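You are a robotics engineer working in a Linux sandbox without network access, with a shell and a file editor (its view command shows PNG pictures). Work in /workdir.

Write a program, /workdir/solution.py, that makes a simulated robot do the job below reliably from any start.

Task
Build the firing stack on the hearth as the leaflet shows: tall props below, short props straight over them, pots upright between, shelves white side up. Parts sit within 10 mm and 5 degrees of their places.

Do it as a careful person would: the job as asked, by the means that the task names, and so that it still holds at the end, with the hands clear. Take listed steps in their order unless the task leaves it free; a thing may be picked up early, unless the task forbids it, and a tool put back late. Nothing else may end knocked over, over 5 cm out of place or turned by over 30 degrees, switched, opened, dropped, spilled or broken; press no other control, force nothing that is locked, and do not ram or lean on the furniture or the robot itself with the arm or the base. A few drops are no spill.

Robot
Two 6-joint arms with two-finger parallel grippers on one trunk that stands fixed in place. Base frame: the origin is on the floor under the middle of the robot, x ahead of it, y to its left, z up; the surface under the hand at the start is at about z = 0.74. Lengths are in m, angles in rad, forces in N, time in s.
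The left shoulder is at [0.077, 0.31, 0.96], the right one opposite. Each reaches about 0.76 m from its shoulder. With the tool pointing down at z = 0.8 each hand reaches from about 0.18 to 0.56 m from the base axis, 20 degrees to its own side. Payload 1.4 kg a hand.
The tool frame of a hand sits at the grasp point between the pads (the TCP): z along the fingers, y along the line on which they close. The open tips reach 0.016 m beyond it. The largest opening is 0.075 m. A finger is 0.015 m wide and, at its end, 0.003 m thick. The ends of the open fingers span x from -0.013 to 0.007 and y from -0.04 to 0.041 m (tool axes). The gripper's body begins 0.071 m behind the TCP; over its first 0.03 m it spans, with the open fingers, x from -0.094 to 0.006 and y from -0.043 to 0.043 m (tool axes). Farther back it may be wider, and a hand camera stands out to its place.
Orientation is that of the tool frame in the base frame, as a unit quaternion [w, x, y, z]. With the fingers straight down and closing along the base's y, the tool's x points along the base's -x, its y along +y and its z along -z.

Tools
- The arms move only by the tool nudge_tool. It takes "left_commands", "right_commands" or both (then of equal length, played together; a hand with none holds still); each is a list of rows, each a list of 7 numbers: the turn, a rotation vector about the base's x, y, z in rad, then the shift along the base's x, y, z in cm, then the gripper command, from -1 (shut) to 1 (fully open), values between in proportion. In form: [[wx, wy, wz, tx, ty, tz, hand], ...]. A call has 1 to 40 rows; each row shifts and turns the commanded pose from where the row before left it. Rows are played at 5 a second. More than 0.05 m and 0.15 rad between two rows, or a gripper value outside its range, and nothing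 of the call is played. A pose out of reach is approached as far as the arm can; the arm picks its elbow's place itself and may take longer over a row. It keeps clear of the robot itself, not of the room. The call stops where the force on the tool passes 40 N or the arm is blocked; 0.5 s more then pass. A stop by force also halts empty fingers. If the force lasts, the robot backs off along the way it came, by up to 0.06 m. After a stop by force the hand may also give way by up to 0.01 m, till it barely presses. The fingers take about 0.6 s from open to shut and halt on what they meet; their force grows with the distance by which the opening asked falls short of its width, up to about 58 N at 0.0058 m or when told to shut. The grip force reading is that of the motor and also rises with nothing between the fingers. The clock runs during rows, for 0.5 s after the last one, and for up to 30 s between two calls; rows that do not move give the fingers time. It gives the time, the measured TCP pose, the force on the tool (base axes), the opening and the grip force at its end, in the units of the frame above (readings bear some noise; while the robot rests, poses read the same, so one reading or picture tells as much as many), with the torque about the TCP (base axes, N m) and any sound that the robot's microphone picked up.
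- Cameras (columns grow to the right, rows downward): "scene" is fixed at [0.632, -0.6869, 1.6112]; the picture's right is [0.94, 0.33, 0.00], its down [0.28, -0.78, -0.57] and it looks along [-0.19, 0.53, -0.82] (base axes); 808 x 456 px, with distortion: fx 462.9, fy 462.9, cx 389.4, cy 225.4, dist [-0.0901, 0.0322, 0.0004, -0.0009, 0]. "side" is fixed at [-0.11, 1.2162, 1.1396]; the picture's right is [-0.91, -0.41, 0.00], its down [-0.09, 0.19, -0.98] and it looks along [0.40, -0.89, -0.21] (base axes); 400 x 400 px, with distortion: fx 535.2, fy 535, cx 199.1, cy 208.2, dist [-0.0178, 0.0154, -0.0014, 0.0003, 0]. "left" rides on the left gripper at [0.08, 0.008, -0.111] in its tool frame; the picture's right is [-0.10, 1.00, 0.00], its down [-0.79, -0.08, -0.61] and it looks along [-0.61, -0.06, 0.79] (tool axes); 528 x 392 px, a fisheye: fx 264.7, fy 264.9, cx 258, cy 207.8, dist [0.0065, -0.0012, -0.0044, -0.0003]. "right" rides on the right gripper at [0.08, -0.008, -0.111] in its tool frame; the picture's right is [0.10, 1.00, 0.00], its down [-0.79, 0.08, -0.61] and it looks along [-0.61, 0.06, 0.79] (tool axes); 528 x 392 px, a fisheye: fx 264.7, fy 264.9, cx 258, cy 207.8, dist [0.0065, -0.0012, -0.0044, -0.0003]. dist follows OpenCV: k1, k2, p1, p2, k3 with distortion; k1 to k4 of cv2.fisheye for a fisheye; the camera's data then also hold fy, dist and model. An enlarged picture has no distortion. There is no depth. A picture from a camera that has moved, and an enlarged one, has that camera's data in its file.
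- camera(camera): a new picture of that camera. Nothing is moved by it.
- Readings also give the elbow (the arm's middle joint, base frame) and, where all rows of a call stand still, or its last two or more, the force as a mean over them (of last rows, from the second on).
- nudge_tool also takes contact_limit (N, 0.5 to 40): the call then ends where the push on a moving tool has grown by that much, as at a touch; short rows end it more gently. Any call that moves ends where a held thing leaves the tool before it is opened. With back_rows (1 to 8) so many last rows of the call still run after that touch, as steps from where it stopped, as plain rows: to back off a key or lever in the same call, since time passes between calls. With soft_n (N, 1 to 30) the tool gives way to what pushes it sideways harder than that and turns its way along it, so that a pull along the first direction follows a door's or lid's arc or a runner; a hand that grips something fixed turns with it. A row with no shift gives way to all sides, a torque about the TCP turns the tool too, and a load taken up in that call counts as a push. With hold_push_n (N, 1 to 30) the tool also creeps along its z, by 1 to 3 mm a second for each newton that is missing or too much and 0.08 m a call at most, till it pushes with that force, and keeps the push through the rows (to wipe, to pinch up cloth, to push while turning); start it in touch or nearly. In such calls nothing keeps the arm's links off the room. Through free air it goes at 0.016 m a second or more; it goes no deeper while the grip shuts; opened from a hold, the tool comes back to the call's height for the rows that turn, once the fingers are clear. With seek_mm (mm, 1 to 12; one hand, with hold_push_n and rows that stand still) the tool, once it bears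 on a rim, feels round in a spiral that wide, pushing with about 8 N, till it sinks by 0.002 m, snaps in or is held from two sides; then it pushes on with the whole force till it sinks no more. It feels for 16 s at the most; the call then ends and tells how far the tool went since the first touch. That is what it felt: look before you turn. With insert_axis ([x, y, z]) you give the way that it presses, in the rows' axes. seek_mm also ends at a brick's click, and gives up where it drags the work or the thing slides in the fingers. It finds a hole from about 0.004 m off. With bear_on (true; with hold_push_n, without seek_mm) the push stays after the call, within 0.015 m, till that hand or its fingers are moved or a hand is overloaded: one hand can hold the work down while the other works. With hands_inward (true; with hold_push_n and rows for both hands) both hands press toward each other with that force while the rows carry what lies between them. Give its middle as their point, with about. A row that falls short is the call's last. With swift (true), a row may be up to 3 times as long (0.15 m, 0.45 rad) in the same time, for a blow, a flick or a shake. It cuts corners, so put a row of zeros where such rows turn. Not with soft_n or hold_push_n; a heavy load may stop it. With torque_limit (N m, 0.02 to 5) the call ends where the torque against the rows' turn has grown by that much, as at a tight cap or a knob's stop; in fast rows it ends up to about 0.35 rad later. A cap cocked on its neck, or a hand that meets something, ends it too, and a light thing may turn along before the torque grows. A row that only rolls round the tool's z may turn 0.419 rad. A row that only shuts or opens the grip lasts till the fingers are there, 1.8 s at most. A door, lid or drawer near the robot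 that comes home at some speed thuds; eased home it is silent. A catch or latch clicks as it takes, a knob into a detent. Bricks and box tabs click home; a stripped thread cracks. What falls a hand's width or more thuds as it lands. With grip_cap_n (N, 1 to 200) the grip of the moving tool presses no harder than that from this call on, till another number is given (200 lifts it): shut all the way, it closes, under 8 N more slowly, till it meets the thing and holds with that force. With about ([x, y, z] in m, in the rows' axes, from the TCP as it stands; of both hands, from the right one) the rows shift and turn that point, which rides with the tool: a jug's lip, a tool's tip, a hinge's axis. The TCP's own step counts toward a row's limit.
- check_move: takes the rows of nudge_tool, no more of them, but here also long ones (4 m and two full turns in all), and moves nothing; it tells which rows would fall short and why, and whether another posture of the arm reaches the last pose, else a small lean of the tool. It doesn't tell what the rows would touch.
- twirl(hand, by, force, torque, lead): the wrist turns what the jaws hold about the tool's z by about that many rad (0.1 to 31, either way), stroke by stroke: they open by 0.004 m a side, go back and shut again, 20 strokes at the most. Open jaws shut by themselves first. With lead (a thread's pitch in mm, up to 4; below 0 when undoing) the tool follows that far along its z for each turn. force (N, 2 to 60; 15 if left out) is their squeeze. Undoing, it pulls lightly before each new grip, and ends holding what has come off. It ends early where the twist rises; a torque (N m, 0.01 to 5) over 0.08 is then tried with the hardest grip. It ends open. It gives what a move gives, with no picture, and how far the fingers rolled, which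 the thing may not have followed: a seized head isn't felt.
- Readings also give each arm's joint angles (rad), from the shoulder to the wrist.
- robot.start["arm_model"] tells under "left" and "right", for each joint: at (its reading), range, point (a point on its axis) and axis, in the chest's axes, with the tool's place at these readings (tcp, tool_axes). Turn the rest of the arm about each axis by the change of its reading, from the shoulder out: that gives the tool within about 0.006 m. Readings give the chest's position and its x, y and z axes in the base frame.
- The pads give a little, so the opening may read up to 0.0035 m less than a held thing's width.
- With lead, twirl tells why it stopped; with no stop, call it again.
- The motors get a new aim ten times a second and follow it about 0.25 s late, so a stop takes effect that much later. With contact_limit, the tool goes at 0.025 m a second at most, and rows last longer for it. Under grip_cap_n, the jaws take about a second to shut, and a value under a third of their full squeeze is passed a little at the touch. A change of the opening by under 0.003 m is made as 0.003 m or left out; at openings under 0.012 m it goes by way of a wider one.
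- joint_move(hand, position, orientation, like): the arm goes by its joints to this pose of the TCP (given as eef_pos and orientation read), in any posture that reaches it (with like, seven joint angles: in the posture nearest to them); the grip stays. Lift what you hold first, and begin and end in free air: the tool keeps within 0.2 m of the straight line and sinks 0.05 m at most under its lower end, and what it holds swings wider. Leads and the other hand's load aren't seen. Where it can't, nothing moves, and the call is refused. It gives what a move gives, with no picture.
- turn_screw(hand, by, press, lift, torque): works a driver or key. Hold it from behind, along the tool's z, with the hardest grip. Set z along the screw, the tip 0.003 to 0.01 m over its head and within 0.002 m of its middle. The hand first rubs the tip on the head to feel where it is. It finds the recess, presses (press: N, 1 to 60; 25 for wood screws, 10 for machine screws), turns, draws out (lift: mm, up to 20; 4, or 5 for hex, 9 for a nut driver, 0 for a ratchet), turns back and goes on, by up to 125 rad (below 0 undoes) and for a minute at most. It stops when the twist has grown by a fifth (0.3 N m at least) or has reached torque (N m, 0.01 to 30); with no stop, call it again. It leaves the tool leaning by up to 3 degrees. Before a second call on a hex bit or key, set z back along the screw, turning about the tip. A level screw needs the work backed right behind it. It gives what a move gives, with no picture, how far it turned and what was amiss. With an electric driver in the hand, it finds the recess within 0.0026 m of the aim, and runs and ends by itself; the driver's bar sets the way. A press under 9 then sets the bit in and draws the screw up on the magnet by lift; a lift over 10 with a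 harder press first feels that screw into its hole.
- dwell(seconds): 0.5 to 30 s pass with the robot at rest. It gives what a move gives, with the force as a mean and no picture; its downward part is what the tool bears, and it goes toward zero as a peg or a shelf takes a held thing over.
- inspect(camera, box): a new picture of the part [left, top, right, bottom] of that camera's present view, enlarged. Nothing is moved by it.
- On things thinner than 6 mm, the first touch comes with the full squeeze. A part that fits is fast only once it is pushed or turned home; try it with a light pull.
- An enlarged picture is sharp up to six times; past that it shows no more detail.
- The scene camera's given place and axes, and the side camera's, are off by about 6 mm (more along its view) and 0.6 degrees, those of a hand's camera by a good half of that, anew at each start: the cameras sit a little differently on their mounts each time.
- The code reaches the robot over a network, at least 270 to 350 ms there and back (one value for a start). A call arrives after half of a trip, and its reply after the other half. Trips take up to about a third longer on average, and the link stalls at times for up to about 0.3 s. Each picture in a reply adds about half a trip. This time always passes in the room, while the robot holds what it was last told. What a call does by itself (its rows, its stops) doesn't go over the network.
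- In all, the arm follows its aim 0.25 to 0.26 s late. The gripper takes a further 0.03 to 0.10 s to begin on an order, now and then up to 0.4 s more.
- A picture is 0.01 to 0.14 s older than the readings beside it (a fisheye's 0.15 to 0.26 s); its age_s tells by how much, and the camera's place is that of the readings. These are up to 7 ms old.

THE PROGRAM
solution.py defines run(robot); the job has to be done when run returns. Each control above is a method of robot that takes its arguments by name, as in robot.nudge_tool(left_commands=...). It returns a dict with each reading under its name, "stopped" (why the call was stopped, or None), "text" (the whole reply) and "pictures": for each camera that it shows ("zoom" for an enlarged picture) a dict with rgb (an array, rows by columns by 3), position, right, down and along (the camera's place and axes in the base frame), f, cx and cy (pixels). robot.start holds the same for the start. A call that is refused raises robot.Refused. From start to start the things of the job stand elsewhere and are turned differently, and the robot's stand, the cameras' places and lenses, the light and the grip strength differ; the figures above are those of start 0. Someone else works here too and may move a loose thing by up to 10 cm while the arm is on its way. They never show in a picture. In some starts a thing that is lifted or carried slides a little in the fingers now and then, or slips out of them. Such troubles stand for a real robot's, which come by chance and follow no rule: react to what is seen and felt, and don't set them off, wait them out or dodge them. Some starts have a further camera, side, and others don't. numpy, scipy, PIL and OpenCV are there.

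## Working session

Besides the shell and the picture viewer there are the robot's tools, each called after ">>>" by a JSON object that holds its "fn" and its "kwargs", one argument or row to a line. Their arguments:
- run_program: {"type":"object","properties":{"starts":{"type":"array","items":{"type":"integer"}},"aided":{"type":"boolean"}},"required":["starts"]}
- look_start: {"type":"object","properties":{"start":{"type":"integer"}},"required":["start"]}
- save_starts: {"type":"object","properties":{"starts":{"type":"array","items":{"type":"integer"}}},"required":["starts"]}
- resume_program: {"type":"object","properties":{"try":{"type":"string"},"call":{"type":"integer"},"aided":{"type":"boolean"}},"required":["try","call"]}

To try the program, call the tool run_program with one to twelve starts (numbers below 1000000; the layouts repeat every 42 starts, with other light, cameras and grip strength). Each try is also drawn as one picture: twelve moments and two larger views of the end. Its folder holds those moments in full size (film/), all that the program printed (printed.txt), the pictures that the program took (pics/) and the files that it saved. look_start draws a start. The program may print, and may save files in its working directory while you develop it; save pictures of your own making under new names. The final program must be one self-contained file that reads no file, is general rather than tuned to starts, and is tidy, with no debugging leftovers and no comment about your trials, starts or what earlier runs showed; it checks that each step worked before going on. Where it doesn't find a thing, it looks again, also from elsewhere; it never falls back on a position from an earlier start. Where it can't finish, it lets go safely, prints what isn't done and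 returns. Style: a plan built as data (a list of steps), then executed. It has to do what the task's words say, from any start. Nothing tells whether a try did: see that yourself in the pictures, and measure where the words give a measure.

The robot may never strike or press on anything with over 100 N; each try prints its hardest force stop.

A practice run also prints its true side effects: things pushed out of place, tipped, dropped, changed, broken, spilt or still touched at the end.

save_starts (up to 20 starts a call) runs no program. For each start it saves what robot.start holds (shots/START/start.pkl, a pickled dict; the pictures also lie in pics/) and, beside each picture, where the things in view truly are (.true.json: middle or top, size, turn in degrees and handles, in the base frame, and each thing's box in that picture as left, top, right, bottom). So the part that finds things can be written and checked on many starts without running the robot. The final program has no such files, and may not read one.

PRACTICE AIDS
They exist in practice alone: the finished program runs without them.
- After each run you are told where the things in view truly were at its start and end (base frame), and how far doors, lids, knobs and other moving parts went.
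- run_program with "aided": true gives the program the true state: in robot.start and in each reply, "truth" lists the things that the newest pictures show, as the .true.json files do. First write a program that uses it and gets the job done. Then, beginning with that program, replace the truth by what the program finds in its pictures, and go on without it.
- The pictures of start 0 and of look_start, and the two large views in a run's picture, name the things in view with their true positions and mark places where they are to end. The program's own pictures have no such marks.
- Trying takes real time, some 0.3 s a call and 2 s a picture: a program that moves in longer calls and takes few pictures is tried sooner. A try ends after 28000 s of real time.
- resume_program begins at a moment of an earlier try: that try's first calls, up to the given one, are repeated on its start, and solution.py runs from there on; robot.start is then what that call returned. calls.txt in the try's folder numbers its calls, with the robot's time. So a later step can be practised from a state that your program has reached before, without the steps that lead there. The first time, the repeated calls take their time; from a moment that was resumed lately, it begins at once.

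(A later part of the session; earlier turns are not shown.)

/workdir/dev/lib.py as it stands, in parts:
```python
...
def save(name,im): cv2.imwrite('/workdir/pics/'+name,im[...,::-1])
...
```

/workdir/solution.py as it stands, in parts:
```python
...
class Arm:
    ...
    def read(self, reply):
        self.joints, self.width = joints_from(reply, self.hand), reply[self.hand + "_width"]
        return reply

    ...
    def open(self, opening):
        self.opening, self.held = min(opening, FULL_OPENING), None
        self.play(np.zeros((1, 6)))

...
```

```bash
cd /workdir; python3 - <<'E'
src=open('dev/measure.py').read()
new='''
111: "T494,-51,817 K388,-50,810 T413,-97,817 K465,-5,810 T412,-4,817 K468,-96,810 H439,-51,915 S494,-50,887 B466,-4,881 S411,-4,887 B385,-49,881 S414,-98,887 B467,-98,881 H441,-49,860 V440,-104,951 C439,4,945",
112: "T362,97,817 K417,97,810 T443,50,817 K418,4,810 T362,3,817 K335,51,810 H389,49,860 S362,97,887 B416,97,881 S444,50,887 B334,50,881 S362,6,887 B417,3,881 H389,50,915 V389,-3,951 C389,105,945",
114: "T363,-97,817 K335,-48,810 T445,-51,817 K417,-96,810 T362,-3,817 K417,-3,810 H389,-50,915 S363,-98,887 B418,-3,881 S443,-53,887 B334,-49,881 S363,-2,887 B415,-98,881 H389,-49,860 V391,-103,951 C390,4,945",
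115: "T543,100,817 K517,147,810 T462,146,817 K435,100,810 T462,53,817 K519,53,810 H488,99,860 S462,147,887 B434,99,881 S464,53,887 B518,146,881 S543,100,887 B519,55,881 H490,100,915 V491,46,951 C490,153,945",
116: "T463,98,817 K518,99,810 T544,49,817 K436,50,810 T462,3,817 K516,3,810 H489,49,860 S463,97,887 B434,50,881 S544,52,887 B517,95,881 S460,2,887 B516,4,881 H489,50,915 V489,-4,951 C488,105,945",
118: "T413,-98,817 K386,-49,810 T494,-51,817 K466,-3,810 T412,-3,817 K467,-96,810 H438,-51,915 S412,-3,887 B385,-49,881 S495,-51,887 B466,-4,881 S414,-98,887 B468,-97,881 H440,-49,860 V440,-103,951 C438,2,945",
119: "T462,97,817 K516,96,810 T543,49,817 K517,3,810 T462,3,817 K435,52,810 H487,49,860 S543,50,887 B435,52,881 S462,98,887 B521,95,881 S461,3,887 B519,6,881 H489,50,915 V492,-3,951 C490,104,945",
122: "T513,-48,817 K485,2,810 T594,-1,817 K568,46,810 T512,47,817 K566,-47,810 H539,0,860 S513,46,887 B488,-1,881 S595,1,887 B567,46,881 S513,-47,887 B567,-47,881 H539,0,915 V539,-54,951 C538,54,945",
123: "T362,-47,817 K416,45,810 T363,47,817 K417,-46,810 T443,0,817 K335,1,810 H391,0,860 S362,47,887 B335,0,881 S444,-1,887 B417,46,881 S362,-48,887 B417,-46,881 H390,-1,915 V390,-53,951 C390,53,945",
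155: "T463,-98,817 K516,-97,810 T544,-51,817 K435,-48,810 T463,-3,817 K516,-2,810 H488,-48,915 S463,-5,887 B517,-5,881 S465,-98,887 B435,-49,881 S542,-48,887 B518,-95,881 H488,-51,860 V489,-105,951 C492,4,945",
159: "T493,50,817 K466,4,810 T412,97,817 K467,97,810 T412,3,817 K385,51,810 H438,50,860 S413,97,887 B385,49,881 S494,50,887 B466,95,881 S411,2,887 B472,2,881 H438,50,915 V440,-4,951 C442,104,945",
162: "T562,96,817 K619,98,810 T563,2,817 K618,6,810 T644,49,817 K539,52,810 H588,49,860 S564,95,887 B619,95,881 S643,52,887 B537,48,881 S562,2,887 B618,4,881 H588,51,915 V591,-3,951 C589,106,945",
}
P ='''
open('dev/measure.py','w').write(src.replace('\n}\nP =',new))
from PIL import Image, ImageDraw
import glob,os
S=[111,112,114,115,116,118,119,122,123,155,159,162]
W,H=330,245
M=Image.new('RGB',(4*W,3*H))
for i,s in enumerate(S):
    f=sorted(p for p in glob.glob(f'runs/034_start{s}/pics/*.png') if 'zoom' not in p)
    im=Image.open(f[-1]).convert('RGB').resize((W,H)); ImageDraw.Draw(im).text((4,4),f'{s}',fill=(255,0,0)); M.paste(im,(i%4*W,i//4*H))
M.save('pics/ends034.png')
E
python3 dev/measure.py | tail -12; cat runs/03[34]_*/printed.txt | sed 's/.*: //' | sort | uniq -c; grep -l "is not in the" runs/03[34]_*/printed.txt; grep -l "not where\|not seen" runs/03[34]_*/printed.txt | wc -l; md5sum solution.py runs/034_start162/solution.py; ls runs/034_start155/film
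```

```text
111 places 16 worst 2.7 mm
112 places 16 worst 3.0 mm
114 places 16 worst 3.2 mm
115 places 16 worst 2.7 mm
116 places 16 worst 3.3 mm
118 places 16 worst 2.8 mm
119 places 16 worst 4.4 mm
122 places 16 worst 2.2 mm
123 places 16 worst 2.0 mm
155 places 16 worst 2.9 mm
159 places 16 worst 5.2 mm
162 places 16 worst 3.6 mm
     24 The firing stack is built.
      2 a beaker is not where it was
      1 a bowl is not where it was
      3 a short prop is not where it was
      1 a tall prop is not where it was
      1 the bowl is not seen where it should be
      1 the cone pack is not in the left hand
      1 the fingers were held up on their way round the bowl
      1 the shelf is not in the left hand
      2 the tall prop is not in the left hand
      1 the vase is not in the right hand
      1 the vase is not seen where it should be
runs/033_start102/printed.txt
runs/033_start40/printed.txt
runs/034_start112/printed.txt
runs/034_start155/printed.txt
runs/034_start162/printed.txt
8
53c8c690b69e27f3a2a222899dec3806  solution.py
53c8c690b69e27f3a2a222899dec3806  runs/034_start162/solution.py
00_0s.png
01_48s.png
02_92s.png
03_149s.png
04_213s.png
05_304s.png
06_380s.png
07_526s.png
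08_734s.png
09_910s.png
10_1064s.png
11_1208s.png
```

View /workdir/pics/ends034.png

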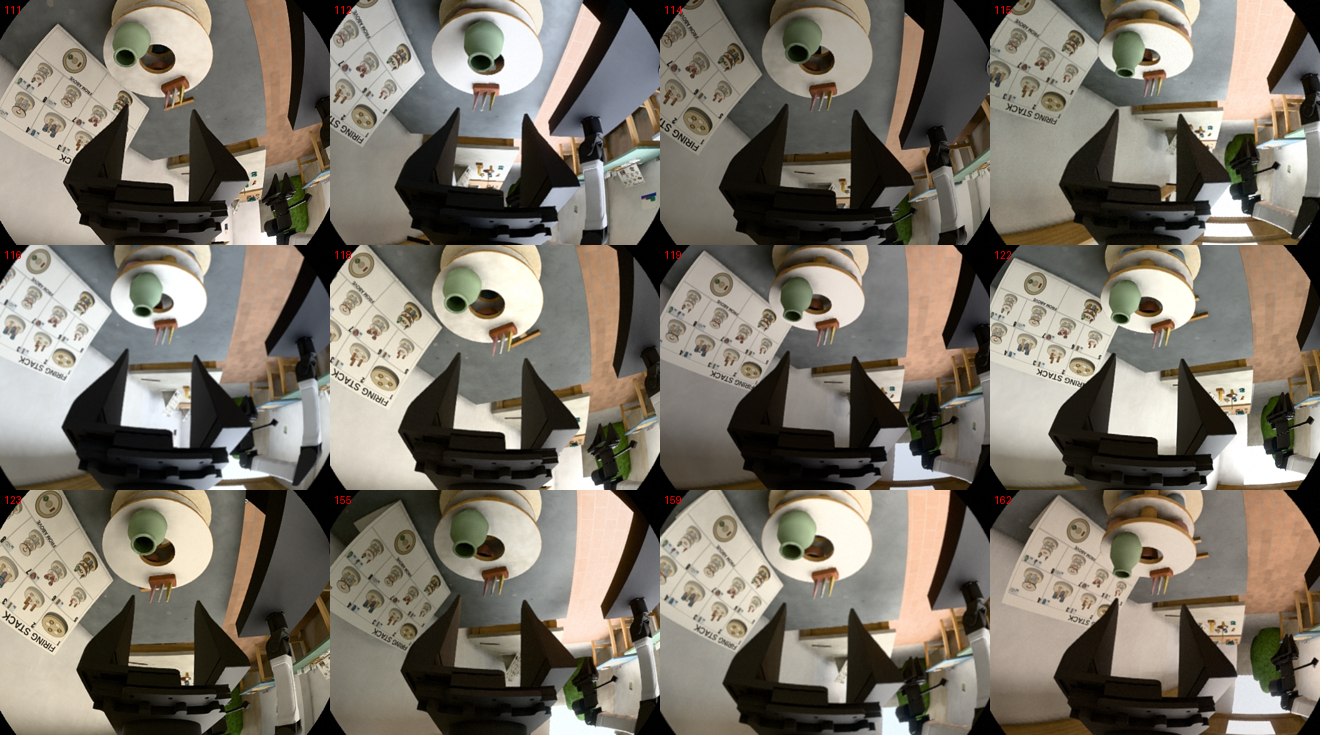

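View /workdir/runs/034_start155/film.png

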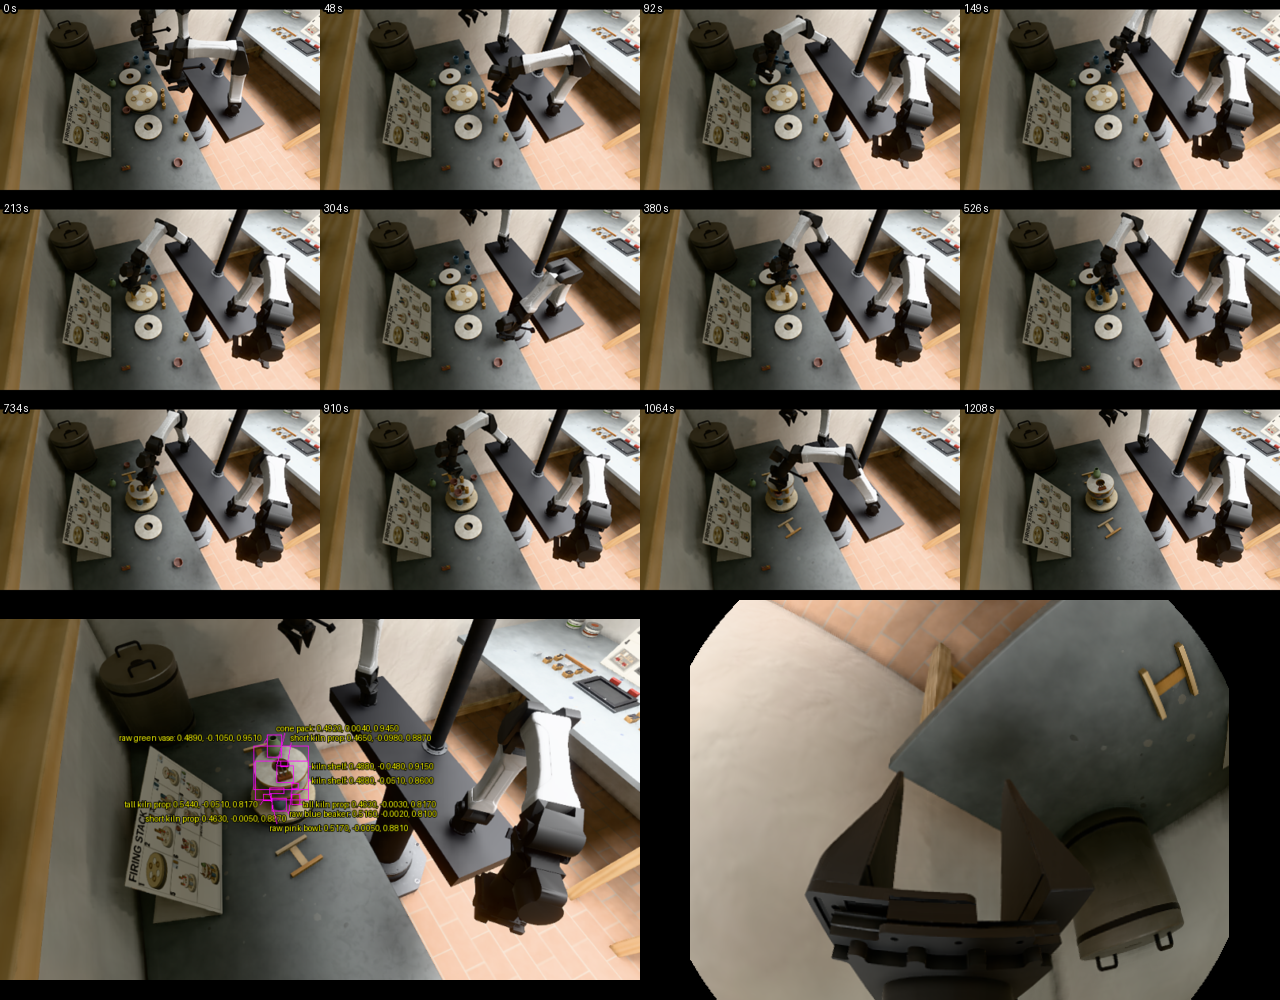

